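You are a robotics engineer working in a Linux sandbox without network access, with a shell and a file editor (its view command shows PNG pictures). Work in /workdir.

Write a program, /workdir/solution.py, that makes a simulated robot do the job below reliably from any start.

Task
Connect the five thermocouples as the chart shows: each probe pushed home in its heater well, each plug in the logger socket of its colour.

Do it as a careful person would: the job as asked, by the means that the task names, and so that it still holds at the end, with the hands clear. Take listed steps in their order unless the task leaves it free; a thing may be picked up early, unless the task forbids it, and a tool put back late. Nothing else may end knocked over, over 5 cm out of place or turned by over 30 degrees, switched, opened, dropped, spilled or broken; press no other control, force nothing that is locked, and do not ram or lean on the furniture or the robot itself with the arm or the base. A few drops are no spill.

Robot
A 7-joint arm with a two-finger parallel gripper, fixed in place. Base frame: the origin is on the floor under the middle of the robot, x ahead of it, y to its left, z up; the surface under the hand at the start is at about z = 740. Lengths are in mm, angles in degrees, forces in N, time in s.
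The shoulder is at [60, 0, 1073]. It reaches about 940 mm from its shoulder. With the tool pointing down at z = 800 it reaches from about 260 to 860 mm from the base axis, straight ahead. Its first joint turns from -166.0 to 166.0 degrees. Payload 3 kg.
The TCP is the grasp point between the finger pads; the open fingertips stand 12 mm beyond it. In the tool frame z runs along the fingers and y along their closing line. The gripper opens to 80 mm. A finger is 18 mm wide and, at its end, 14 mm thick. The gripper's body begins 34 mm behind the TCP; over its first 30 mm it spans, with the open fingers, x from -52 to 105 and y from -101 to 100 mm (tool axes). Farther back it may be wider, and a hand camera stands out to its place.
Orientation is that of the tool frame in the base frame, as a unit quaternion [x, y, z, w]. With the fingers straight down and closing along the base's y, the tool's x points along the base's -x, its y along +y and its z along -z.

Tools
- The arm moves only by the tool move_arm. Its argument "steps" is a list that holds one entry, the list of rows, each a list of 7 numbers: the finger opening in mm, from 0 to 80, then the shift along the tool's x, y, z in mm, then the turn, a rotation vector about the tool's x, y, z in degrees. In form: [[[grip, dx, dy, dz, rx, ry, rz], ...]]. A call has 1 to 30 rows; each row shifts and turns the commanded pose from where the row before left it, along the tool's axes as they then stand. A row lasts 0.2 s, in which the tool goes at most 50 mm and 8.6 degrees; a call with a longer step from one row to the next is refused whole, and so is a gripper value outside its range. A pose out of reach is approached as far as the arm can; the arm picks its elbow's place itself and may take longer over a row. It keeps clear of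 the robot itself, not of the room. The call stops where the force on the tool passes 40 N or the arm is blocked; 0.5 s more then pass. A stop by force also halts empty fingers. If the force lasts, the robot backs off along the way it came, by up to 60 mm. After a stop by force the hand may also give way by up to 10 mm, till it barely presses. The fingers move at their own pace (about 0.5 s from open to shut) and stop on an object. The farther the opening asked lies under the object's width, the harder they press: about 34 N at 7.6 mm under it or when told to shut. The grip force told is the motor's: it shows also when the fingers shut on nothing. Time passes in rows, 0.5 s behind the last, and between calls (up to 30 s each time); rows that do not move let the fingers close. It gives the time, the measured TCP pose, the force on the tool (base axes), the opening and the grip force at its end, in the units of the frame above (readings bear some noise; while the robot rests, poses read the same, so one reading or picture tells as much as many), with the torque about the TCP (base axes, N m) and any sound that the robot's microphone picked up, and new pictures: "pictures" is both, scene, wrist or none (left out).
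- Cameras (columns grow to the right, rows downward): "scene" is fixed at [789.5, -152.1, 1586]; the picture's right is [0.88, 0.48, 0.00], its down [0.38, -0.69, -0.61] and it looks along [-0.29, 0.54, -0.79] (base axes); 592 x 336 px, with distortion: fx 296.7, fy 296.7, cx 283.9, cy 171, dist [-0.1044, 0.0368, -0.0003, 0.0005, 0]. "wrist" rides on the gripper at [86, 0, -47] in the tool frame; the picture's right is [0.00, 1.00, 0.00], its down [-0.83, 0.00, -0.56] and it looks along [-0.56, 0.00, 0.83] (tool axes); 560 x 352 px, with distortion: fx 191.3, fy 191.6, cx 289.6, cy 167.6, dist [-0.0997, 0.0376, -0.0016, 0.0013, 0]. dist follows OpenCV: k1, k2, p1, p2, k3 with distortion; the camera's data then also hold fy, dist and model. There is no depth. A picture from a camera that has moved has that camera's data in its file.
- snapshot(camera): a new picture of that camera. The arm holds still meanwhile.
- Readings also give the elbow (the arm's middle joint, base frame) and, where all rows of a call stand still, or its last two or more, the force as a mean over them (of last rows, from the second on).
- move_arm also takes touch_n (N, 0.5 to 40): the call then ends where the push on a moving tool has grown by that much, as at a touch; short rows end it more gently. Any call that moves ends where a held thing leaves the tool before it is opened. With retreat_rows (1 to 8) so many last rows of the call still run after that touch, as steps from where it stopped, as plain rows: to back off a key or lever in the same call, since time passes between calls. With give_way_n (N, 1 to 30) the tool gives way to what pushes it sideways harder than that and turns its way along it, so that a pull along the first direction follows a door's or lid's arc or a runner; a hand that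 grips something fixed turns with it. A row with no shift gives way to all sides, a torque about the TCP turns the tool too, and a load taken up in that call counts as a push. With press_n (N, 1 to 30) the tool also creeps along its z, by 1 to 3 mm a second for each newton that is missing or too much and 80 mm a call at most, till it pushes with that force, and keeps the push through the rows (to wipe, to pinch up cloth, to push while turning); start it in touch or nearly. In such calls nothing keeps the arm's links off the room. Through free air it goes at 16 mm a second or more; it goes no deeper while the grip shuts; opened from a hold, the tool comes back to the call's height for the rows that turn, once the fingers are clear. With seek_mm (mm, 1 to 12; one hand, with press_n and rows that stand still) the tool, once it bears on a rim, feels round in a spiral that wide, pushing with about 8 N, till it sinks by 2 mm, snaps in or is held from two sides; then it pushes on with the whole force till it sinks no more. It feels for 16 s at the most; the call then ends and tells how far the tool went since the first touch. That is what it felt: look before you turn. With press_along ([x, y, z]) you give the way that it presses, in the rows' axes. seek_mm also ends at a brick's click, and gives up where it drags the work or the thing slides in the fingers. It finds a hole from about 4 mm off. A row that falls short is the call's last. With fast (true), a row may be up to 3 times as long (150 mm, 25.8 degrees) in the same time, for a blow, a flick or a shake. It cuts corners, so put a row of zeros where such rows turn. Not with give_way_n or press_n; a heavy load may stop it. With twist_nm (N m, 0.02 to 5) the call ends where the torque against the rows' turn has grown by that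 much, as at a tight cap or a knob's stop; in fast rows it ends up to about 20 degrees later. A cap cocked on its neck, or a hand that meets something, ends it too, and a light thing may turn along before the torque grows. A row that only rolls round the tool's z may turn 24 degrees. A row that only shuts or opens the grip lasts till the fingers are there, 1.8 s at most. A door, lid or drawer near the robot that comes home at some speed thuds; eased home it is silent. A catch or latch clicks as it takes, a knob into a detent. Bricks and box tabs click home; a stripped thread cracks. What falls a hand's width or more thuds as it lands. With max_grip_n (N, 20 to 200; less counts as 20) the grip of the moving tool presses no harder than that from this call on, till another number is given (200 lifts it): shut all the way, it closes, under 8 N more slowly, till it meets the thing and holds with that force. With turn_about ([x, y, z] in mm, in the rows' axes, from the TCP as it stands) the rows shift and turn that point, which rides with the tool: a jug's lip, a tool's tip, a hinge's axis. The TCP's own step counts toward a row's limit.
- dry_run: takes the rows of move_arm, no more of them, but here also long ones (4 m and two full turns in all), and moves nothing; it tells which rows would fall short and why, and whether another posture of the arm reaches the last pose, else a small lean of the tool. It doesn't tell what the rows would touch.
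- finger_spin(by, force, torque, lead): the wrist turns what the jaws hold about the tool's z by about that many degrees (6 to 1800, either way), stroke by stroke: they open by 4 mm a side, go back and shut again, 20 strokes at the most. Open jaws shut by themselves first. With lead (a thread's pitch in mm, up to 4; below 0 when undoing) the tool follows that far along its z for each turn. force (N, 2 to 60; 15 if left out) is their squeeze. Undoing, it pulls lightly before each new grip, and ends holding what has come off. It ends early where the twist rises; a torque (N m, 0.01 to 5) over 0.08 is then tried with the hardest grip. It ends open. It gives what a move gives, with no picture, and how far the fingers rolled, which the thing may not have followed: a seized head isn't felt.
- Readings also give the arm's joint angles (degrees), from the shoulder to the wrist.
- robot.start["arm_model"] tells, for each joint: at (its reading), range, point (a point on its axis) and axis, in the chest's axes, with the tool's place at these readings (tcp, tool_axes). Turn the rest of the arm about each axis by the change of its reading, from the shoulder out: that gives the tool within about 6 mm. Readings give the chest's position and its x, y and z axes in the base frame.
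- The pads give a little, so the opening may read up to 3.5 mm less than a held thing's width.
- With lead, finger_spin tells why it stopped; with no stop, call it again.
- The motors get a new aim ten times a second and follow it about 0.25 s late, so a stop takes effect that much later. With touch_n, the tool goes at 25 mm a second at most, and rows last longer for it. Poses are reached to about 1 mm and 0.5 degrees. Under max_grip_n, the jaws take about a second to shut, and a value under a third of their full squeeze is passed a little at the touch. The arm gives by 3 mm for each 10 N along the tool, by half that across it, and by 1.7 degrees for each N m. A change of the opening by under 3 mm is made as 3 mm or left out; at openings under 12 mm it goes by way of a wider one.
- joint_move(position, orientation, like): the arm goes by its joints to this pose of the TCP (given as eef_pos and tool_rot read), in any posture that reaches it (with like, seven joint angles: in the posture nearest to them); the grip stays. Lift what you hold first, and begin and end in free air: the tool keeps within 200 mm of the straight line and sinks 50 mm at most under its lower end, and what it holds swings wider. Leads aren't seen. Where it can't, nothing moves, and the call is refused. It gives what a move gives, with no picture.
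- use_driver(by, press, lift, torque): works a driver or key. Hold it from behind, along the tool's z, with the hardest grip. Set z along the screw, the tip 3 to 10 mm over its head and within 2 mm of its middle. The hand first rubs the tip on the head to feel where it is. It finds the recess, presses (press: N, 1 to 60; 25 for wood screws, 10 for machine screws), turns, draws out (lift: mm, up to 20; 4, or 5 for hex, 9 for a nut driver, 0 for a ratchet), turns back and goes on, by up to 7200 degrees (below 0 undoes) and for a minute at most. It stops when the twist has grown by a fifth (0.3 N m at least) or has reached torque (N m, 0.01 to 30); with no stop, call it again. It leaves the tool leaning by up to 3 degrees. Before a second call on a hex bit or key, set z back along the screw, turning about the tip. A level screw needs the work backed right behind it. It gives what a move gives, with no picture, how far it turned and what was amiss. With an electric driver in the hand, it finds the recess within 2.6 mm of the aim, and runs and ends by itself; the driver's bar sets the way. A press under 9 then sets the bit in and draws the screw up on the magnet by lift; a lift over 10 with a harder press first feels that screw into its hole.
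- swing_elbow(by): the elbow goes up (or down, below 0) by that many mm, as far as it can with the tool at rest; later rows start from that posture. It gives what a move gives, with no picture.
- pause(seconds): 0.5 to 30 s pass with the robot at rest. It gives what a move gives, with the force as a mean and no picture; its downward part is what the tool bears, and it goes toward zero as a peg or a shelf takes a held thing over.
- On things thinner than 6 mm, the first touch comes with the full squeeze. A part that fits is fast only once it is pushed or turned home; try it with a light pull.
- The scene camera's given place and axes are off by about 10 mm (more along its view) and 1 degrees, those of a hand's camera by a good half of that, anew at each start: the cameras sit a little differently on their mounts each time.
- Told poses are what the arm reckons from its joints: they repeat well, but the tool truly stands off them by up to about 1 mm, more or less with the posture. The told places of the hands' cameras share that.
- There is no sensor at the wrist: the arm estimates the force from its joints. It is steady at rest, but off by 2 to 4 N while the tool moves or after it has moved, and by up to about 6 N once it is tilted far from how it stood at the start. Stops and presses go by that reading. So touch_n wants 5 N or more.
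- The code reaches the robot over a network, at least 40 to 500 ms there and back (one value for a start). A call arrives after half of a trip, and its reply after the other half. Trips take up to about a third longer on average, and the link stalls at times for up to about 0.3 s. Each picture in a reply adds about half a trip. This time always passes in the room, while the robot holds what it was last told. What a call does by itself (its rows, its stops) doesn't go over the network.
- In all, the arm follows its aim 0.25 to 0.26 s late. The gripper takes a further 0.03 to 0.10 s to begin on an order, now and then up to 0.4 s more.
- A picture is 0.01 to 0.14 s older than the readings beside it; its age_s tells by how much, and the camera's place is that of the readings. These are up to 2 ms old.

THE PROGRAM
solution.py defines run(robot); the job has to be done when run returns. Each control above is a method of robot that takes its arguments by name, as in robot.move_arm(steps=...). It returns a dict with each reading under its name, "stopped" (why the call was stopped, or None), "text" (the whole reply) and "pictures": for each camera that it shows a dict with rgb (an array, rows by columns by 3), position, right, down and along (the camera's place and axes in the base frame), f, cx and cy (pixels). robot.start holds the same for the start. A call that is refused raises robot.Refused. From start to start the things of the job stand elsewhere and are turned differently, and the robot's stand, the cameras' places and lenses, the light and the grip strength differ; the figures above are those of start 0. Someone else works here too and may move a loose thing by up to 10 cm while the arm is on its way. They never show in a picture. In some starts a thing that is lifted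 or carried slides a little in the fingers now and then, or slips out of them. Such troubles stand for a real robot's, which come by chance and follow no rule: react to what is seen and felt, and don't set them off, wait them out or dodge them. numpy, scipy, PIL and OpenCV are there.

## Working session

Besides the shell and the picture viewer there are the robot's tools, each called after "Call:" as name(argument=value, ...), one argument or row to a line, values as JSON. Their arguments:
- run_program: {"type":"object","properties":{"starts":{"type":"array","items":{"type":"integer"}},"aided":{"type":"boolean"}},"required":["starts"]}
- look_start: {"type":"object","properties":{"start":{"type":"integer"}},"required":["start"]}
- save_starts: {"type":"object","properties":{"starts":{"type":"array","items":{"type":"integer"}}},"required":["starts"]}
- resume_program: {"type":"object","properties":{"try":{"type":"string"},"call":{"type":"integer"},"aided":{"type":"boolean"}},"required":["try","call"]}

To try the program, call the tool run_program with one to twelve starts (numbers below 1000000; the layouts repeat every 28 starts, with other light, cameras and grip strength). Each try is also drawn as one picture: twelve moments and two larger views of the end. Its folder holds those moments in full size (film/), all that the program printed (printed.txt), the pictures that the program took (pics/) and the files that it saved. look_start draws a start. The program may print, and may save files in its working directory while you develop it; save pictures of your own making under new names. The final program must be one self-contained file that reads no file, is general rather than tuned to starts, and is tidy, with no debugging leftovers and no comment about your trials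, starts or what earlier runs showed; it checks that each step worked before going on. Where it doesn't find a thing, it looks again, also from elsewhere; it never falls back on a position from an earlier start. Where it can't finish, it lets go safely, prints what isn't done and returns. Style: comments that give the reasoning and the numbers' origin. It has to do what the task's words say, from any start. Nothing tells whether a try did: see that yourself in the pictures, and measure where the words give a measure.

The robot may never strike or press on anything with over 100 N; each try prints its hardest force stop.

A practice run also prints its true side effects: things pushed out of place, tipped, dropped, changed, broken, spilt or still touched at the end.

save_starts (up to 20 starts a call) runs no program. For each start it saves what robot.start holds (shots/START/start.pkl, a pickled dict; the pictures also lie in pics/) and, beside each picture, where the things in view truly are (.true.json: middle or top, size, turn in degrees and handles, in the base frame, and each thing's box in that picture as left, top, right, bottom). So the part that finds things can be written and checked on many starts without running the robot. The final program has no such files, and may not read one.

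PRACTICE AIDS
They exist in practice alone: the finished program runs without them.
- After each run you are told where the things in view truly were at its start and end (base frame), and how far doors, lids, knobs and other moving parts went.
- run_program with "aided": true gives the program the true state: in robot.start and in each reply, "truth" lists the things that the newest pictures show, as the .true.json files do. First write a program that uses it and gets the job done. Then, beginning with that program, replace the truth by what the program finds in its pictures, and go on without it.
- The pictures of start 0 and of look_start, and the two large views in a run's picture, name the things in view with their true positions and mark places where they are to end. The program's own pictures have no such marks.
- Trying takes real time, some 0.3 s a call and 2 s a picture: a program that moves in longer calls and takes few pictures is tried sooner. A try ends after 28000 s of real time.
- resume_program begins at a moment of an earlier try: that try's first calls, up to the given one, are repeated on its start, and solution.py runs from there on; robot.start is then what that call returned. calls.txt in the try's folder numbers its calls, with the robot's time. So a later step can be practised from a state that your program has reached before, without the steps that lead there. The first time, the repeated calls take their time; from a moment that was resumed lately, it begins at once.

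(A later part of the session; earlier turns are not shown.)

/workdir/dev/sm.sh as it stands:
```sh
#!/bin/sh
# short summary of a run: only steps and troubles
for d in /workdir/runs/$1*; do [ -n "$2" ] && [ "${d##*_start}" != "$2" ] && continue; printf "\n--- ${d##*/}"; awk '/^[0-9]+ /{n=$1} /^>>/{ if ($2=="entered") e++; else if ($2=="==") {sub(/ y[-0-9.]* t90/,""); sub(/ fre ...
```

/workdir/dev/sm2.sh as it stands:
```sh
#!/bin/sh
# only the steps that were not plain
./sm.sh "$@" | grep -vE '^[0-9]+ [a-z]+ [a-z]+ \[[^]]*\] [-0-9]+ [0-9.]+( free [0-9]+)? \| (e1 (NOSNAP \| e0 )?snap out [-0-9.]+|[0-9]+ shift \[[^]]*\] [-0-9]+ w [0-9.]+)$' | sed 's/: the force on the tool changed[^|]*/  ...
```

Call:
run_program(
  starts=[1,7,18,12,11,14,9,20],
  aided=true,
)

```text
start 1: the program ran to its end; ended at 1097 s after 389 calls; force stops 0; side effects: none; picture: runs/033_start1/film.png
truly, at the start (base frame, mm): yellow thermocouple lead middle [569.0, 83.0, 742.0]; thermocouple plug middle [610.0, 213.0, 746.0], turned -27.0 degrees; thermocouple probe middle [652.0, 198.0, 747.0], turned -27.0 degrees; black thermocouple lead middle [151.0, 481.0, 741.0]; thermocouple plug middle [271.0, 547.0, 746.0], turned -52.0 degrees; thermocouple probe middle [247.0, 585.0, 747.0], turned -52.0 degrees; blue thermocouple lead middle [99.0, 676.0, 742.0]; thermocouple plug middle [200.0, 766.0, 746.0], turned -39.0 degrees; thermocouple probe middle [169.0, 798.0, 747.0], turned -39.0 degrees; purple thermocouple lead middle [533.0, 274.0, 742.0]; thermocouple plug middle [623.0, 376.0, 746.0], turned -50.0 degrees; thermocouple probe middle [655.0, 345.0, 747.0], turned -50.0 degrees; orange thermocouple lead middle [246.0, 667.0, 742.0]; thermocouple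 plug middle [339.0, 769.0, 746.0], turned -29.0 degrees; thermocouple probe middle [303.0, 795.0, 747.0], turned -29.0 degrees
truly, at the end (base frame, mm): yellow thermocouple lead middle [429.0, 452.0, 817.0]; thermocouple plug middle [325.0, 501.0, 776.0], turned -45.0 degrees; thermocouple probe middle [527.0, 510.0, 837.0], turned 135.0 degrees; black thermocouple lead middle [355.0, 561.0, 802.0]; thermocouple plug middle [359.0, 468.0, 776.0], turned -45.0 degrees; thermocouple probe middle [438.0, 599.0, 837.0], turned 137.0 degrees; blue thermocouple lead middle [437.0, 501.0, 830.0]; thermocouple plug middle [392.0, 434.0, 776.0], turned -45.0 degrees; thermocouple probe middle [556.0, 480.0, 837.0], turned 141.0 degrees; purple thermocouple lead middle [411.0, 499.0, 826.0]; thermocouple plug middle [425.0, 401.0, 776.0], turned -45.0 degrees; thermocouple probe middle [468.0, 569.0, 837.0], turned 137.0 degrees; orange thermocouple lead middle [416.0, 476.0, 814.0]; thermocouple plug middle [458.0, 368.0, 776.0], turned -45.0 degrees; thermocouple probe middle [497.0, 540.0, 837.0], turned 161.0 degrees
>> All five thermocouples are connected. real 2801

start 7: the program ran to its end; ended at 1118 s after 391 calls; force stops 0; side effects: none; picture: runs/033_start7/film.png
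truly, at the start (base frame, mm): yellow thermocouple lead middle [627.0, 31.0, 744.0]; thermocouple plug middle [731.0, 118.0, 746.0], turned -58.0 degrees; thermocouple probe middle [760.0, 84.0, 747.0], turned -60.0 degrees; black thermocouple lead middle [280.0, 425.0, 743.0]; thermocouple plug middle [400.0, 490.0, 746.0], turned -53.0 degrees; thermocouple probe middle [377.0, 528.0, 747.0], turned -50.0 degrees; blue thermocouple lead middle [301.0, 618.0, 742.0]; thermocouple plug middle [428.0, 674.0, 746.0], turned -43.0 degrees; thermocouple probe middle [400.0, 708.0, 747.0], turned -43.0 degrees; purple thermocouple lead middle [594.0, 27.0, 744.0]; thermocouple plug middle [604.0, 161.0, 746.0], turned -17.0 degrees; thermocouple probe middle [649.0, 158.0, 747.0], turned -15.0 degrees; orange thermocouple lead middle [234.0, 447.0, 743.0]; thermocouple plug middle [320.0, 554.0, 746.0], turned -33.0 degrees; thermocouple probe middle [283.0, 578.0, 747.0], turned -26.0 degrees
truly, at the end (base frame, mm): yellow thermocouple lead middle [494.0, 352.0, 833.0]; thermocouple plug middle [396.0, 359.0, 776.0], turned -45.0 degrees; thermocouple probe middle [598.0, 368.0, 837.0], turned 110.0 degrees; black thermocouple lead middle [447.0, 385.0, 826.0]; thermocouple plug middle [429.0, 326.0, 776.0], turned -45.0 degrees; thermocouple probe middle [509.0, 458.0, 837.0], turned -14.0 degrees; blue thermocouple lead middle [501.0, 340.0, 821.0]; thermocouple plug middle [463.0, 293.0, 776.0], turned -45.0 degrees; thermocouple probe middle [627.0, 339.0, 837.0], turned 141.0 degrees; purple thermocouple lead middle [496.0, 350.0, 832.0]; thermocouple plug middle [496.0, 260.0, 776.0], turned -45.0 degrees; thermocouple probe middle [538.0, 428.0, 837.0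], turned 135.0 degrees; orange thermocouple lead middle [488.0, 330.0, 818.0]; thermocouple plug middle [529.0, 227.0, 776.0], turned -45.0 degrees; thermocouple probe middle [568.0, 398.0, 837.0], turned 147.0 degrees
>> All five thermocouples are connected. real 2868

start 18: the program ran to its end; ended at 1032 s after 304 calls; force stops 0; side effects: none; picture: runs/033_start18/film.png
truly, at the start (base frame, mm): yellow thermocouple lead middle [689.0, 169.0, 744.0]; thermocouple plug middle [804.0, 241.0, 746.0], turned -67.0 degrees; thermocouple probe middle [826.0, 203.0, 747.0], turned -68.0 degrees; black thermocouple lead middle [272.0, 442.0, 742.0]; thermocouple plug middle [389.0, 511.0, 746.0], turned -50.0 degrees; thermocouple probe middle [365.0, 548.0, 747.0], turned -50.0 degrees; blue thermocouple lead middle [433.0, 617.0, 742.0]; thermocouple plug middle [533.0, 708.0, 746.0], turned -12.0 degrees; thermocouple probe middle [491.0, 722.0, 747.0], turned -12.0 degrees; purple thermocouple lead middle [666.0, 184.0, 744.0]; thermocouple plug middle [724.0, 309.0, 746.0], turned -33.0 degrees; thermocouple probe middle [763.0, 287.0, 747.0], turned -36.0 degrees; orange thermocouple lead middle [299.0, 591.0, 742.0]; thermocouple plug middle [404.0, 677.0, 746.0], turned -42.0 degrees; thermocouple probe middle [375.0, 710.0, 747.0], turned -42.0 degrees
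truly, at the end (base frame, mm): yellow thermocouple lead middle [568.0, 384.0, 818.0]; thermocouple plug middle [467.0, 431.0, 776.0], turned -45.0 degrees; thermocouple probe middle [668.0, 439.0, 837.0], turned 137.0 degrees; black thermocouple lead middle [477.0, 491.0, 815.0]; thermocouple plug middle [500.0, 397.0, 776.0], turned -45.0 degrees; thermocouple probe middle [579.0, 529.0, 837.0], turned 160.0 degrees; blue thermocouple lead middle [586.0, 408.0, 831.0]; thermocouple plug middle [533.0, 364.0, 776.0], turned -45.0 degrees; thermocouple probe middle [698.0, 410.0, 837.0], turned 137.0 degrees; purple thermocouple lead middle [546.0, 425.0, 823.0]; thermocouple plug middle [567.0, 331.0, 776.0], turned -45.0 degrees; thermocouple probe middle [609.0, 499.0, 837.0], turned 135.0 degrees; orange thermocouple lead middle [570.0, 393.0, 818.0]; thermocouple plug middle [600.0, 297.0, 776.0], turned -45.0 degrees; thermocouple probe middle [638.0, 469.0, 837.0], turned 135.0 degrees
>> All five thermocouples are connected. real 2290

start 12: the program ran to its end; ended at 947 s after 335 calls; force stops 1, the hardest at 41 N; side effects: none; picture: runs/033_start12/film.png
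truly, at the start (base frame, mm): yellow thermocouple lead middle [782.0, 29.0, 742.0]; thermocouple plug middle [790.0, 165.0, 746.0], turned -12.0 degrees; thermocouple probe middle [834.0, 161.0, 747.0], turned -12.0 degrees; black thermocouple lead middle [334.0, 420.0, 742.0]; thermocouple plug middle [435.0, 512.0, 746.0], turned -38.0 degrees; thermocouple probe middle [406.0, 542.0, 747.0], turned -42.0 degrees; blue thermocouple lead middle [233.0, 538.0, 742.0]; thermocouple plug middle [287.0, 663.0, 746.0], turned -14.0 degrees; thermocouple probe middle [246.0, 678.0, 747.0], turned -14.0 degrees; purple thermocouple lead middle [756.0, 190.0, 742.0]; thermocouple plug middle [794.0, 321.0, 746.0], turned -25.0 degrees; thermocouple probe middle [836.0, 307.0, 747.0], turned -25.0 degrees; orange thermocouple lead middle [365.0, 554.0, 742.0]; thermocouple plug middle [487.0, 617.0, 746.0], turned -54.0 degrees; thermocouple probe middle [465.0, 655.0, 747.0], turned -54.0 degrees
truly, at the end (base frame, mm): yellow thermocouple lead middle [570.0, 382.0, 817.0]; thermocouple plug middle [467.0, 431.0, 776.0], turned -45.0 degrees; thermocouple probe middle [668.0, 439.0, 837.0], turned 131.0 degrees; black thermocouple lead middle [495.0, 492.0, 803.0]; thermocouple plug middle [500.0, 397.0, 776.0], turned -45.0 degrees; thermocouple probe middle [579.0, 529.0, 837.0], turned 137.0 degrees; blue thermocouple lead middle [627.0, 341.0, 822.0]; thermocouple plug middle [533.0, 364.0, 776.0], turned -45.0 degrees; thermocouple probe middle [698.0, 410.0, 837.0], turned 136.0 degrees; purple thermocouple lead middle [622.0, 364.0, 831.0]; thermocouple plug middle [567.0, 331.0, 776.0], turned -45.0 degrees; thermocouple probe middle [609.0, 499.0, 837.0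], turned 135.0 degrees; orange thermocouple lead middle [558.0, 395.0, 819.0]; thermocouple plug middle [600.0, 297.0, 776.0], turned -45.0 degrees; thermocouple probe middle [638.0, 469.0, 837.0], turned 166.0 degrees
>> All five thermocouples are connected. real 2170

start 11: the program ran to its end; ended at 1228 s after 401 calls; force stops 0; side effects: none; picture: runs/033_start11/film.png
truly, at the start (base frame, mm): yellow thermocouple lead middle [565.0, 130.0, 742.0]; thermocouple plug middle [659.0, 229.0, 746.0], turned -53.0 degrees; thermocouple probe middle [690.0, 198.0, 747.0], turned -53.0 degrees; black thermocouple lead middle [256.0, 416.0, 742.0]; thermocouple plug middle [304.0, 544.0, 746.0], turned -12.0 degrees; thermocouple probe middle [262.0, 557.0, 747.0], turned -12.0 degrees; blue thermocouple lead middle [47.0, 613.0, 742.0]; thermocouple plug middle [159.0, 692.0, 746.0], turned -46.0 degrees; thermocouple probe middle [132.0, 727.0, 747.0], turned -46.0 degrees; purple thermocouple lead middle [517.0, 262.0, 742.0]; thermocouple plug middle [628.0, 342.0, 746.0], turned -64.0 degrees; thermocouple probe middle [652.0, 304.0, 747.0], turned -64.0 degrees; orange thermocouple lead middle [274.0, 621.0, 742.0]; thermocouple plug middle [402.0, 671.0, 746.0], turned -55.0 degrees; thermocouple probe middle [381.0, 710.0, 747.0], turned -55.0 degrees
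truly, at the end (base frame, mm): yellow thermocouple lead middle [464.0, 416.0, 817.0]; thermocouple plug middle [361.0, 466.0, 776.0], turned -45.0 degrees; thermocouple probe middle [562.0, 474.0, 837.0], turned 136.0 degrees; black thermocouple lead middle [449.0, 449.0, 840.0]; thermocouple plug middle [394.0, 432.0, 776.0], turned -45.0 degrees; thermocouple probe middle [473.0, 564.0, 837.0], turned 143.0 degrees; blue thermocouple lead middle [521.0, 379.0, 822.0]; thermocouple plug middle [427.0, 399.0, 776.0], turned -45.0 degrees; thermocouple probe middle [592.0, 445.0, 837.0], turned 137.0 degrees; purple thermocouple lead middle [447.0, 468.0, 823.0]; thermocouple plug middle [461.0, 366.0, 776.0], turned -45.0 degrees; thermocouple probe middle [503.0, 534.0, 837.0], turned 34.0 degrees; orange thermocouple lead middle [451.0, 434.0, 817.0]; thermocouple plug middle [494.0, 333.0, 776.0], turned -45.0 degrees; thermocouple probe middle [533.0, 504.0, 837.0], turned 166.0 degrees
>> All five thermocouples are connected. real 2826

start 14: the program ran to its end; ended at 1023 s after 324 calls; force stops 0; side effects: none; picture: runs/033_start14/film.png
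truly, at the start (base frame, mm): yellow thermocouple lead middle [544.0, 26.0, 742.0]; thermocouple plug middle [601.0, 150.0, 746.0], turned -34.0 degrees; thermocouple probe middle [641.0, 129.0, 747.0], turned -34.0 degrees; black thermocouple lead middle [275.0, 497.0, 742.0]; thermocouple plug middle [368.0, 600.0, 746.0], turned -29.0 degrees; thermocouple probe middle [332.0, 625.0, 747.0], turned -29.0 degrees; blue thermocouple lead middle [130.0, 748.0, 742.0]; thermocouple plug middle [263.0, 778.0, 746.0], turned -68.0 degrees; thermocouple probe middle [251.0, 821.0, 747.0], turned -68.0 degrees; purple thermocouple lead middle [530.0, 255.0, 742.0]; thermocouple plug middle [654.0, 315.0, 746.0], turned -77.0 degrees; thermocouple probe middle [668.0, 273.0, 747.0], turned -77.0 degrees; orange thermocouple lead middle [155.0, 599.0, 742.0]; thermocouple plug middle [278.0, 657.0, 746.0], turned -56.0 degrees; thermocouple probe middle [258.0, 696.0, 747.0], turned -56.0 degrees
truly, at the end (base frame, mm): yellow thermocouple lead middle [429.0, 382.0, 816.0]; thermocouple plug middle [326.0, 430.0, 776.0], turned -45.0 degrees; thermocouple probe middle [527.0, 439.0, 837.0], turned 132.0 degrees; black thermocouple lead middle [351.0, 470.0, 805.0]; thermocouple plug middle [359.0, 397.0, 776.0], turned -45.0 degrees; thermocouple probe middle [438.0, 528.0, 837.0], turned -123.0 degrees; blue thermocouple lead middle [467.0, 361.0, 823.0]; thermocouple plug middle [392.0, 364.0, 776.0], turned -45.0 degrees; thermocouple probe middle [557.0, 409.0, 837.0], turned 134.0 degrees; purple thermocouple lead middle [448.0, 374.0, 812.0]; thermocouple plug middle [425.0, 330.0, 776.0], turned -45.0 degrees; thermocouple probe middle [468.0, 498.0,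 837.0], turned -104.0 degrees; orange thermocouple lead middle [429.0, 387.0, 823.0]; thermocouple plug middle [458.0, 297.0, 776.0], turned -47.0 degrees; thermocouple probe middle [497.0, 469.0, 837.0], turned 135.0 degrees
>> All five thermocouples are connected. real 2272

start 9: the program ran to its end; ended at 1515 s after 540 calls; force stops 0; side effects: none; picture: runs/033_start9/film.png
truly, at the start (base frame, mm): yellow thermocouple lead middle [746.0, 220.0, 742.0]; thermocouple plug middle [824.0, 332.0, 746.0], turned -69.0 degrees; thermocouple probe middle [845.0, 292.0, 747.0], turned -69.0 degrees; black thermocouple lead middle [355.0, 281.0, 742.0]; thermocouple plug middle [402.0, 409.0, 746.0], turned -11.0 degrees; thermocouple probe middle [360.0, 423.0, 747.0], turned -11.0 degrees; blue thermocouple lead middle [167.0, 551.0, 742.0]; thermocouple plug middle [263.0, 648.0, 746.0], turned -35.0 degrees; thermocouple probe middle [230.0, 678.0, 747.0], turned -35.0 degrees; purple thermocouple lead middle [572.0, 167.0, 742.0]; thermocouple plug middle [688.0, 239.0, 746.0], turned -67.0 degrees; thermocouple probe middle [710.0, 201.0, 747.0], turned -67.0 degrees; orange thermocouple lead middle [376.0, 580.0, 742.0]; thermocouple plug middle [458.0, 689.0, 746.0], turned -28.0 degrees; thermocouple probe middle [422.0, 714.0, 747.0], turned -28.0 degrees
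truly, at the end (base frame, mm): yellow thermocouple lead middle [539.0, 351.0, 822.0]; thermocouple plug middle [432.0, 395.0, 776.0], turned -45.0 degrees; thermocouple probe middle [633.0, 404.0, 837.0], turned 105.0 degrees; black thermocouple lead middle [530.0, 377.0, 840.0]; thermocouple plug middle [465.0, 362.0, 776.0], turned -45.0 degrees; thermocouple probe middle [544.0, 493.0, 837.0], turned 139.0 degrees; blue thermocouple lead middle [587.0, 315.0, 822.0]; thermocouple plug middle [498.0, 329.0, 776.0], turned -45.0 degrees; thermocouple probe middle [663.0, 374.0, 837.0], turned 140.0 degrees; purple thermocouple lead middle [516.0, 400.0, 823.0]; thermocouple plug middle [531.0, 295.0, 776.0], turned -45.0 degrees; thermocouple probe middle [573.0, 463.0, 837.0], turned 37.0 degrees; orange thermocouple lead middle [524.0, 366.0, 817.0]; thermocouple plug middle [564.0, 262.0, 776.0], turned -45.0 degrees; thermocouple probe middle [603.0, 433.0, 837.0], turned 165.0 degrees
>> Not home: blue plug real 3090

start 20: the program ran to its end; ended at 1099 s after 341 calls; force stops 0; side effects: none; picture: runs/033_start20/film.png
truly, at the start (base frame, mm): yellow thermocouple lead middle [631.0, -6.0, 741.0]; thermocouple plug middle [709.0, 105.0, 746.0], turned -44.0 degrees; thermocouple probe middle [744.0, 78.0, 747.0], turned -44.0 degrees; black thermocouple lead middle [268.0, 380.0, 742.0]; thermocouple plug middle [363.0, 479.0, 746.0], turned -35.0 degrees; thermocouple probe middle [330.0, 508.0, 747.0], turned -35.0 degrees; blue thermocouple lead middle [367.0, 609.0, 742.0]; thermocouple plug middle [430.0, 730.0, 746.0], turned -19.0 degrees; thermocouple probe middle [390.0, 749.0, 747.0], turned -19.0 degrees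; purple thermocouple lead middle [633.0, 134.0, 742.0]; thermocouple plug middle [682.0, 261.0, 746.0], turned -30.0 degrees; thermocouple probe middle [722.0, 244.0, 747.0], turned -30.0 degrees; orange thermocouple lead middle [330.0, 550.0, 744.0]; thermocouple plug middle [464.0, 586.0, 746.0], turned -49.0 degrees; thermocouple probe middle [439.0, 623.0, 747.0], turned -49.0 degrees
truly, at the end (base frame, mm): yellow thermocouple lead middle [534.0, 343.0, 814.0]; thermocouple plug middle [432.0, 395.0, 776.0], turned -45.0 degrees; thermocouple probe middle [633.0, 404.0, 837.0], turned 166.0 degrees; black thermocouple lead middle [468.0, 436.0, 823.0]; thermocouple plug middle [465.0, 362.0, 776.0], turned -45.0 degrees; thermocouple probe middle [544.0, 493.0, 837.0], turned 165.0 degrees; blue thermocouple lead middle [558.0, 365.0, 830.0]; thermocouple plug middle [498.0, 328.0, 776.0], turned -45.0 degrees; thermocouple probe middle [663.0, 374.0, 837.0], turned 145.0 degrees; purple thermocouple lead middle [594.0, 335.0, 851.0]; thermocouple plug middle [531.0, 295.0, 776.0], turned -45.0 degrees; thermocouple probe middle [574.0, 463.0, 837.0], turned 135.0 degrees; orange thermocouple lead middle [533.0, 357.0, 822.0]; thermocouple plug middle [565.0, 262.0, 776.0], turned -45.0 degrees; thermocouple probe middle [603.0, 433.0, 837.0], turned 135.0 degrees
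>> All five thermocouples are connected. real 2589
```

```bash
cd /workdir/dev && rm -rf src_r033 && cp -r ../src src_r033 && ./sm2.sh 033; grep -n '>>' ../runs/033_start9/trace.txt | grep -A14 'blue plug' | cut -c1-150 | head -70
```

```text
--- 033_start1
21 black plug [-22 166 7] -7 0.8 | e1 snap | e0 snap out 0.0
38 black park [-22 208 7] 7 0.91 gap 3 | 43 shift [-80 300 7] 0 w 14.0
74 purple plug [100 -300 7] -9 0.84 | e1 snap | e0 snap out 0.0
91 orange plug [184 273 7] 16 0.88 | 149 orange plug: it does not go in
160 orange plug [180 270 7] 45 0.9 | e17 snap | e0 snap out 0.0
178 blue plug [84 370 7] 6 0.84 | e1 snap | e0 snap out 1.0
196 yellow plug [-18 -312 7] 18 0.88 | e1 snap | e0 snap out 0.5
306 purple probe [96 -247 7] -7 0.9 | e13 NOSNAP | 358 pressed 854.1 [-0.5 -4.1 21.5] snap out 0.8
365 black probe [-62 266 7] 50 0.88 | e1 snap out -0.2 | 389 All five thermocouples are connected.
--- 033_start11
41 black plug [-91 250 7] 67 0.84 | e1 snap | e0 snap out 0.5
58 black park [-30 221 7] 34 0.89 gap 2 | 63 shift [-100 300 7] 15 w 14.0
94 purple plug [121 -279 7] -22 0.85 | e1 snap | e0 snap out 0.0
129 orange plug [143 324 7] 35 0.88 | e1 snap | e0 snap out 0.5
147 blue plug [2 396 7] -1 0.86 | e1 snap | e0 snap out 0.5
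165 yellow plug [28 -283 7] -8 0.88 | e1 snap | e0 snap out 0.5
183 yellow probe [-4 -278 10] -62 0.91 | e5 NOSNAP | 210 pressed 851.7 [1.9 -3.1 21.2] snap out -0.2
333 purple probe [-1 -258 7] -12 0.9 | e1 NOSNAP | 348 pressed 856.2 [1 -4.7 21.7] | 349 pressed 855.7 [1.6 -3.2 30.5] out 3.5 | 359 pressed 869.3 [-1.7 -4.6 31 ] out 3.8 | e1 snap out -0.5
380 black probe [-90 284 7] 62 0.87 | e1 snap out -0.5 | 401 All five thermocouples are connected.
--- 033_start12
39 black plug [-79 119 6] 5 0.82 | e1 snap | e0 snap out 0.5
58 black park [8 215 7] 4 0.8 gap 3 | 63 shift [60 320 7] 15 w 14.0
76 purple plug [139 -216 6] 19 0.88 | 79 shift [-20 -220 6] 15 w 25 | 84 purple plug: the fingers are 26.5 mm apart
127 purple plug [-58 -176 6] 35 0.89 | e1 snap | e0 snap out 0.0
164 orange plug [-56 174 6] 4 0.89 | e1 snap | e0 snap out -0.5
182 blue plug [22 384 6] 30 0.88 | e1 snap | e0 snap out 0.5
200 yellow plug [26 -324 6] 33 0.89 | e1 snap | e0 snap out 0.0
313 black probe [57 316 7] 27 0.86 | e1 snap out -0.2 | 335 All five thermocouples are connected.
--- 033_start14
58 black park [114 220 7] 31 0.88 gap 26
79 purple plug [68 -286 6] -53 0.86 | e1 snap | e0 snap out 0.5
96 orange plug [111 288 6] -11 0.9 | e1 snap | e0 snap out 0.0
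114 orange park [57 248 7] 56 0.91 gap 6 | 119 shift [-100 260 7] 15 w 14.0
134 blue plug [187 386 6] -23 0.87 | e1 snap | e0 snap out 0.0
152 yellow plug [-19 -300 6] 11 0.9 | e1 snap | e0 snap out 0.0
290 black probe [111 265 7] 48 0.88 | e1 NOSNAP | 304 pressed 857.9 [-1.3 -4.8 22 ] | 305 pressed 857.8 [-2 -6.4 29.4] out 4.5 | 313 pressed 868.7 [-3.6 -4.3 28.9] snap out -0.2 | 324 All five thermocouples are connected.
--- 033_start18
21 black plug [-13 206 7] -5 0.74 | e1 snap | e0 snap out -0.5
40 black park [-15 249 7] 3 0.82 gap 3 | 45 shift [-120 220 7] -90 w 14.0
76 blue plug [67 406 7] 67 0.8 free 89 y22 t87 | e1 snap | e0 snap out 0.0
94 blue park [158 253 7] 58 0.84 gap 847
115 purple plug [-78 -157 7] 17 0.81 | e1 snap | e0 snap out 0.0
132 yellow plug [75 -275 7] -23 0.83 | e1 snap | e0 snap out 0.0
150 orange plug [115 312 7] 3 0.84 | e1 snap | e0 snap out 0.0
282 black probe [-114 219 7] -29 0.82 | e1 snap out -1 | 304 All five thermocouples are connected.
--- 033_start20
41 black plug [-79 140 6] 9 0.82 | e1 snap | e0 snap out 0.5
58 black park [-19 244 7] 10 0.86 free 0 gap 3 | 63 shift [-120 320 7] 0 w 14.0
76 purple plug [66 -178 6] 15 0.86 T[-3 0 0] | 81 shift [60 -280 6] 0 w 34.0
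94 purple plug [69 -280 6] -3 0.87 T[-3 0 -1] | e1 snap | e0 snap out 0.0
129 orange plug [-39 194 6] -39 0.89 | e1 snap | e0 snap out 0.0
147 orange park [104 217 7] 52 0.92 gap 13 | 152 shift [-80 240 7] 0 w 14.0
165 blue plug [220 331 6] 25 0.88 | e1 snap | e0 snap out -1.0
183 yellow plug [-25 -307 6] 1 0.9 T[-3 0 -1] | e1 snap | e0 snap out 0.5
201 yellow probe [-48 -279 10] -73 0.91 T[-1 1 -4] | 215 yellow probe: it does not go in
226 yellow probe [-44 -270 7] -94 0.91 | e2 snap out 0.8
317 black probe [-121 318 7] 39 0.83 | e1 snap out 0.5 out 0.2 | 341 All five thermocouples are connected.
--- 033_start7
40 black plug [-80 137 7] -20 0.78 | e1 snap | e0 snap out 0.5
59 black park [78 228 7] -5 0.89 gap 2 | 64 shift [-60 340 7] 0 w 14.0
79 purple plug [-8 -195 7] 28 0.86 free 171 | e1 snap | e0 snap out 0.0
96 orange plug [67 285 7] 11 0.88 free 195 | e1 snap | e0 snap out 0.0
116 orange park [-4 237 7] 59 0.89 free 134 gap 4
119 blue plug [229 294 7] 2 0.84 | e1 snap | e0 snap out 0.5
137 yellow plug [41 -301 7] -39 0.87 | e1 snap | e0 snap out 0.0
155 yellow probe [-21 -292 7] -65 0.89 free 166 | 163 yellow probe: stopped in row 5: the held thing left the tool; the commanded p
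168 blue probe [117 301 7] 34 0.89 free 165 | e2 snap out -0.5
194 orange probe [-66 194 11] 102 0.89 y66 t82 | 199 shift [-120 220 7] 0 w 14.0
230 orange probe [-82 260 7] 106 0.89 | 236 orange probe: stopped in row 7: the held thing left the tool; the commanded p
243 orange probe [-77 257 7] 101 0.89 | 249 orange probe: stopped in row 6: the held thing left the tool; the commanded p
314 black probe [-5 140 22] 104 0.66 y86 t64 | 319 shift [-100 240 7] 0 w 14 | 320 black probe: it is not where it was seen
325 black probe [-7 140 23] 92 0.77 free 105 y86 t64 | 330 shift [-100 240 7] 0 w 14.0
343 black probe [-94 219 7] 113 0.88 | e2 snap out -0.8
366 yellow probe [1 -257 7] -62 0.89 | e1 snap out -0.8 out -1 | 391 All five thermocouples are connected.
--- 033_start9
39 black plug [-99 19 7] 17 0.78 | e1 snap | e0 snap out 0.5
56 black park [-56 157 7] 34 0.85 gap 3 | 61 shift [-80 260 7] 0 w 14.0
92 purple plug [-45 -277 7] -66 0.8 | e1 snap | e0 snap out 0.5
109 purple park [32 -234 7] -24 0.87 free 0 gap 13 | 114 shift [-60 -240 7] 0 w 14.0
127 orange plug [212 281 7] 17 0.86 | e1 snap | e0 snap out 0.5
147 blue plug [46 392 7] 10 0.82 | e1 snap | e0 snap out 0.5
165 yellow plug [218 -228 7] -25 0.85 | e1 snap | e0 snap out -0.5
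281 purple probe [-60 -237 7] -33 0.88 | e1 snap out 3.2 | 303 pressed 869.8 [-2.7 -2.7 28.8] snap out 3 | e1 snap out -0.2
324 black probe [-76 251 7] 52 0.85 | e1 snap out -0.8 out None out None out None | 347 blue plug: it is not in its seat out None out None out None | 370 blue plug: it is nowhere to be seen out None out None out None | 393 blue pl
189:>> == blue plug [ 46. 392.   7.] 10 0.82 free 200.0 T[-1  0  0] y-35.0 t90
192:>> hover 0.79 [-0.7 -0.4 -0.1] -0.3
197:>> held T[0 1 0] y-35.0 t90
200:>> held T[1 0 0] y-45.0 t90
204:>> entered 0 0 7.6 [-5.  -1.   0.2]
206:>> pushed -0.7 [-1.5  0.1 -0.7] snap
208:>> pushed -1.0 [-6.7  0.8  2. ] snap
211:>> out 0.5 T[2 1 0] y-45.0 t90
215:>> == yellow plug [ 218. -228.    7.] -25 0.85 free 200.0 T[-1  1 -1] y-69.0 t90
218:>> hover 0.82 [-0.7 -0.7  0. ] 0.3
223:>> held T[0 1 0] y-69.0 t90
226:>> held T[0 1 0] y-45.0 t90
230:>> entered 0 0 8.0 [-4.1  0.4 -0.3]
232:>> pushed -1.4 [-2.5 -0.1 -1.2] snap
234:>> pushed -1.5 [-4.9 -1.2 -0.6] snap
--
453:>> inspect blue plug [None]
454:>> inspect yellow plug [-0.25]
455:>> inspect yellow probe [-0.75, 1.0]
456:>> inspect blue probe [None, 1.0]
457:>> inspect orange probe [0.0, 1.0]
458:>> inspect purple probe [0.0, -1.75]
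459:>> inspect black probe [0.5, 2.5]
461:>> out None T[2 1 0] y-45.0 t90
463:>> out None T[2 1 0] y-45.0 t90
465:>> out None T[2 1 0] y-45.0 t90
466:>> blue plug: it is not in its seat
488:>> out None T[2 1 0] y-45.0 t90
490:>> out None T[2 1 0] y-45.0 t90
492:>> out None T[2 1 0] y-45.0 t90
493:>> blue plug: it is nowhere to be seen
515:>> out None T[2 1 0] y-45.0 t90
517:>> out None T[2 1 0] y-45.0 t90
519:>> out None T[2 1 0] y-45.0 t90
520:>> blue plug: it is nowhere to be seen
539:>> out None T[2 1 0] y-45.0 t90
541:>> out None T[2 1 0] y-45.0 t90
543:>> out None T[2 1 0] y-45.0 t90
544:>> blue plug: it is nowhere to be seen
568:>> out None T[2 1 0] y-45.0 t90
570:>> out None T[2 1 0] y-45.0 t90
572:>> out None T[2 1 0] y-45.0 t90
573:>> blue plug: it is nowhere to be seen
581:>> inspect black plug [0.5]
582:>> inspect purple plug [0.0]
583:>> inspect orange plug [-0.5]
584:>> inspect yellow plug [-0.25]
585:>> inspect yellow probe [-1.0, 1.5]
586:>> inspect blue probe [None, 1.25]
587:>> inspect orange probe [-1.0, 1.0]
588:>> inspect purple probe [-0.25, -1.5]
589:>> inspect black probe [0.75, 2.5]
609:>> out None T[2 1 0] y-45.0 t90
611:>> out None T[2 1 0] y-45.0 t90
613:>> out None T[2 1 0] y-45.0 t90
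614:>> blue plug: it is nowhere to be seen
633:>> out None T[2 1 0] y-45.0 t90
635:>> out None T[2 1 0] y-45.0 t90
637:>> out None T[2 1 0] y-45.0 t90
638:>> blue plug: it is nowhere to be seen
660:>> out None T[2 1 0] y-45.0 t90
662:>> out None T[2 1 0] y-45.0 t90
664:>> out None T[2 1 0] y-45.0 t90
665:>> blue plug: it is nowhere to be seen
687:>> out None T[2 1 0] y-45.0 t90
689:>> out None T[2 1 0] y-45.0 t90
691:>> out None T[2 1 0] y-45.0 t90
692:>> blue plug: it is nowhere to be seen
700:>> inspect black plug [0.5]
701:>> inspect purple plug [0.0]
```

```bash
cd /workdir/dev && sed -n 440,470p ../runs/033_start9/trace.txt | cut -c1-170; cat mp.py; grep -n "def plug_out" -A32 ../src/40_leads.py
```

```text
337 move_arm n=27 {'touch_n': 22.0} t=982.4 real=2547 p=[538.4, 486.4, 855.2] F=[-0.4, -0.5, 1.1] w=12.6 q=[37, 39, 13, 120, 17, -26, -20] snap stopped in row 21: the for
>> pushed 0.0 [-1.1 -0.1 -0.6] snap
338 move_arm n=1 {} t=983.4 real=2548 p=[537.8, 485.8, 854.8] F=[-1.3, -1.5, -0.4] w=22.8 q=[36, 39, 13, 120, 17, -25, -20]  
339 move_arm n=7 {'pictures': 'both'} t=985.4 real=2551 p=[510.6, 457.9, 893.6] F=[-1.3, -1.7, -1.5] w=22.8 q=[34, 29, 15, 130, 17, -26, -18]  
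>> out -0.8 T[0 0 1] y139.0 t0
340 move_arm n=12 {'pictures': 'wrist'} t=988.6 real=2553 p=[476.1, 306.5, 1004.1] F=[-0.6, -0.1, -0.2] w=80.1 q=[62, 0, -26, 129, 0, 51, -8]  
341 move_arm n=6 {'pictures': 'wrist'} t=990.5 real=2555 p=[447.4, 361.8, 922.2] F=[-0.8, 0.4, -0.7] w=80.1 q=[67, 10, -24, 130, 6, 40, -6]  
342 move_arm n=6 {'pictures': 'wrist'} t=992.5 real=2557 p=[532.7, 277.9, 922.1] F=[-1.6, 0.1, -1.3] w=80.1 q=[57, 13, -27, 126, 9, 41, -21]  
343 move_arm n=6 {'pictures': 'wrist'} t=994.5 real=2560 p=[609.5, 356.5, 963.7] F=[-0.8, 0.1, -0.1] w=80.1 q=[55, 26, -26, 100, 13, 55, -20]  
344 move_arm n=6 {'pictures': 'wrist'} t=996.4 real=2562 p=[525.5, 439.9, 962.9] F=[-2.2, 0.1, -0.2] w=80.1 q=[64, 23, -22, 104, 11, 53, -8]  
>> inspect black plug [0.25]
>> inspect purple plug [0.0]
>> inspect orange plug [-0.75]
>> inspect blue plug [None]
>> inspect yellow plug [-0.25]
>> inspect yellow probe [-0.75, 1.0]
>> inspect blue probe [None, 1.0]
>> inspect orange probe [0.0, 1.0]
>> inspect purple probe [0.0, -1.75]
>> inspect black probe [0.5, 2.5]
345 move_arm n=8 {'pictures': 'both'} t=998.9 real=2564 p=[494.6, 324.9, 838.8] F=[-2.4, 0.1, -0.8] w=80.1 q=[60, 23, -22, 128, 17, 31, -20]  
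>> out None T[2 1 0] y-45.0 t90
346 move_arm n=4 {'pictures': 'both'} t=1000.5 real=2566 p=[476.9, 342.5, 864.1] F=[-1.2, 0.2, -0.6] w=80.1 q=[63, 19, -23, 129, 13, 33, -15]  
>> out None T[2 1 0] y-45.0 t90
347 move_arm n=5 {'pictures': 'both'} t=1002.2 real=2568 p=[512.7, 307.3, 864.5] F=[-1.7, 1.0, -1.0] w=80.1 q=[58, 20, -23, 128, 14, 33, -21]  
>> out None T[2 1 0] y-45.0 t90
>> blue plug: it is not in its seat
348 move_arm n=1 {} t=1003.2 real=2569 p=[512.7, 307.3, 864.5] F=[-1.7, 0.9, -1.1] w=80.1 q=[58, 20, -23, 128, 14, 33, -21]  
349 move_arm n=7 {'pictures': 'both'} t=1005.2 real=2571 p=[512.6, 307.2, 918.8] F=[-1.4, -0.4, -0.8] w=80.1 q=[60, 13, -25, 127, 9, 40, -17]  
350 move_arm n=7 {'pictures': 'wrist'} t=1007.3 real=2573 p=[433.5, 263.3, 1003.6] F=[-1.4, -0.1, 0.0] w=80.1 q=[64, -11, -28, 141, -7, 49, -4]  
351 move_arm n=7 {'pictures': 'wrist'} t=1009.5 real=2576 p=[553.5, 284.9, 942.0] F=[-1.3, 0.3, -0.7] w=80.1 q=[58, 15, -29, 121, 10, 45, -22]  
from off import *
# mp.py RUN COLS SCALE start:call[s] ...
run,cols,k=sys.argv[1],int(sys.argv[2]),float(sys.argv[3]); ims=[]; Ls={}
for a in sys.argv[4:]:
    st,c=a.split(':'); L=Ls.get(st) or Ls.setdefault(st,pickle.load(open(glob.glob(f'/workdir/runs/{int(run):03d}_start{st}/log.pkl')[0],'rb')))
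    cam='scene' if c.endswith('s') else 'wrist'; i=int(c.rstrip('s'))
    while not (L[i][2].get('pictures') or {}).get(cam): i-=1
    im=cv2.imdecode(L[i][2]['pictures'][cam]['png'],1)[...,::-1].copy(); im=cv2.resize(im,(int(560*k),int(352*k)),interpolation=cv2.INTER_CUBIC)
    cv2.putText(im,f'{st}:{i}',(4,16),0,.55,(0,0,255),2); ims.append(im)
    if len(Ls)>2: Ls={st:L}
while len(ims)%cols: ims.append(ims[0]*0)
cv2.imwrite('/workdir/v/a.png',np.vstack([np.hstack(ims[i:i+cols]) for i in range(0,len(ims),cols)]))
303:    def plug_out(self, seat):
304-        """How far a plug stands out of its socket, or None if it is not there.
305-        The strokes of LETTERS lie a millimetre behind the real print."""
306-        score, out = self.prints(seat, 8)
307-        return float(out + 1) if score > 0.45 else None
308-
309-    def tail_evidence(self, part):
310-        """The body is the same both ways; the black strain relief and the
311-        cable behind it mark its back end."""
312-        relief = part.tail + part.pose.x * np.array([[2.0], [4.0]])
313-        return self.looks("black", relief, 0.4).mean() + self.follow(part, 60)[1].mean()
314-
315-    def follow(self, part, length):
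316-        """Traces the cable from a part step by step, keeping the 150 best
317-        smooth curves. Returns the best one and how well each point is seen."""
318-        step, lowest = TRACE_STEP, TABLE_Z + CABLE_RADIUS
319-        bends = np.radians([(a, b) for a in (-30, -16, -7, 0, 7, 16, 30) for b in (-22, -8, 0, 8, 22)])
320-        paths, ways = part.tail[None, None], -part.pose.x[None]
321-        seen, totals = np.ones((1, 1)), np.zeros(1)
322-        for _ in range(int(length / step)):
323-            left = np.cross(UP + 1e-3, ways)
324-            left /= np.linalg.norm(left, axis=1, keepdims=True)
325-            turned = (ways[:, None] + bends[:, :1] * left[:, None]
326-                      + bends[:, 1:] * np.cross(ways, left)[:, None]).reshape(-1, 3)
327-            parent = np.repeat(np.arange(len(ways)), len(bends))
328-            ends = paths[parent, -1]
329-            turned[:, 2] = np.maximum(turned[:, 2], (lowest - ends[:, 2]) / step)
330-            turned /= np.linalg.norm(turned, axis=1, keepdims=True)
331-            ends = ends + step * turned
332-            looks = self.looks(part.colour, ends, 0.12)
333-            gain = (np.sqrt(looks) - 2.0 * (1 - (turned * ways[parent]).sum(1))
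334-                    - 0.012 * np.minimum(ends[:, 2] - lowest, 6))
335-            order = np.argsort(-(totals[parent] + gain))
```

```bash
cd /workdir/dev && rm -f ../v/a.png; python3 mp.py 33 2 1.3 9:341 9:345 9:346 9:347; grep -n "def prints" -B2 -A32 ../src/40_leads.py
```

```text
288-        return part.match * min(solid, 1)
289-
290:    def prints(self, plug, play):
291-        """(score, mm toward the cable) of a plug's print in the two best views."""
292-        ink, letter = LETTERS[plug.colour]
293-        template = ink * lettering(PLUS + letter, (55, 39), 2, 4)
294-        ys = span(-13.5 - play, 13.5 + play, 0.5)
295-        face = grid(plug.pose.at(0, 0, PLUG.half[2]), -plug.pose.y, -plug.pose.x, span(-11, 11, 0.5), ys)
296-        found = sorted(best_match(s.view.at(face).mean(-1), template) for s in self.sights)
297-        return np.mean([(score, ys[row]) for score, (row, _) in found[-2:]], 0)
298-
299-    def imprint(self, plug):
300-        """How well a plug's upper face shows its print where it should be."""
301-        return float(self.prints(plug, 1.5)[0])
302-
303-    def plug_out(self, seat):
304-        """How far a plug stands out of its socket, or None if it is not there.
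305-        The strokes of LETTERS lie a millimetre behind the real print."""
306-        score, out = self.prints(seat, 8)
307-        return float(out + 1) if score > 0.45 else None
308-
309-    def tail_evidence(self, part):
310-        """The body is the same both ways; the black strain relief and the
311-        cable behind it mark its back end."""
312-        relief = part.tail + part.pose.x * np.array([[2.0], [4.0]])
313-        return self.looks("black", relief, 0.4).mean() + self.follow(part, 60)[1].mean()
314-
315-    def follow(self, part, length):
316-        """Traces the cable from a part step by step, keeping the 150 best
317-        smooth curves. Returns the best one and how well each point is seen."""
318-        step, lowest = TRACE_STEP, TABLE_Z + CABLE_RADIUS
319-        bends = np.radians([(a, b) for a in (-30, -16, -7, 0, 7, 16, 30) for b in (-22, -8, 0, 8, 22)])
320-        paths, ways = part.tail[None, None], -part.pose.x[None]
321-        seen, totals = np.ones((1, 1)), np.zeros(1)
322-        for _ in range(int(length / step)):
```

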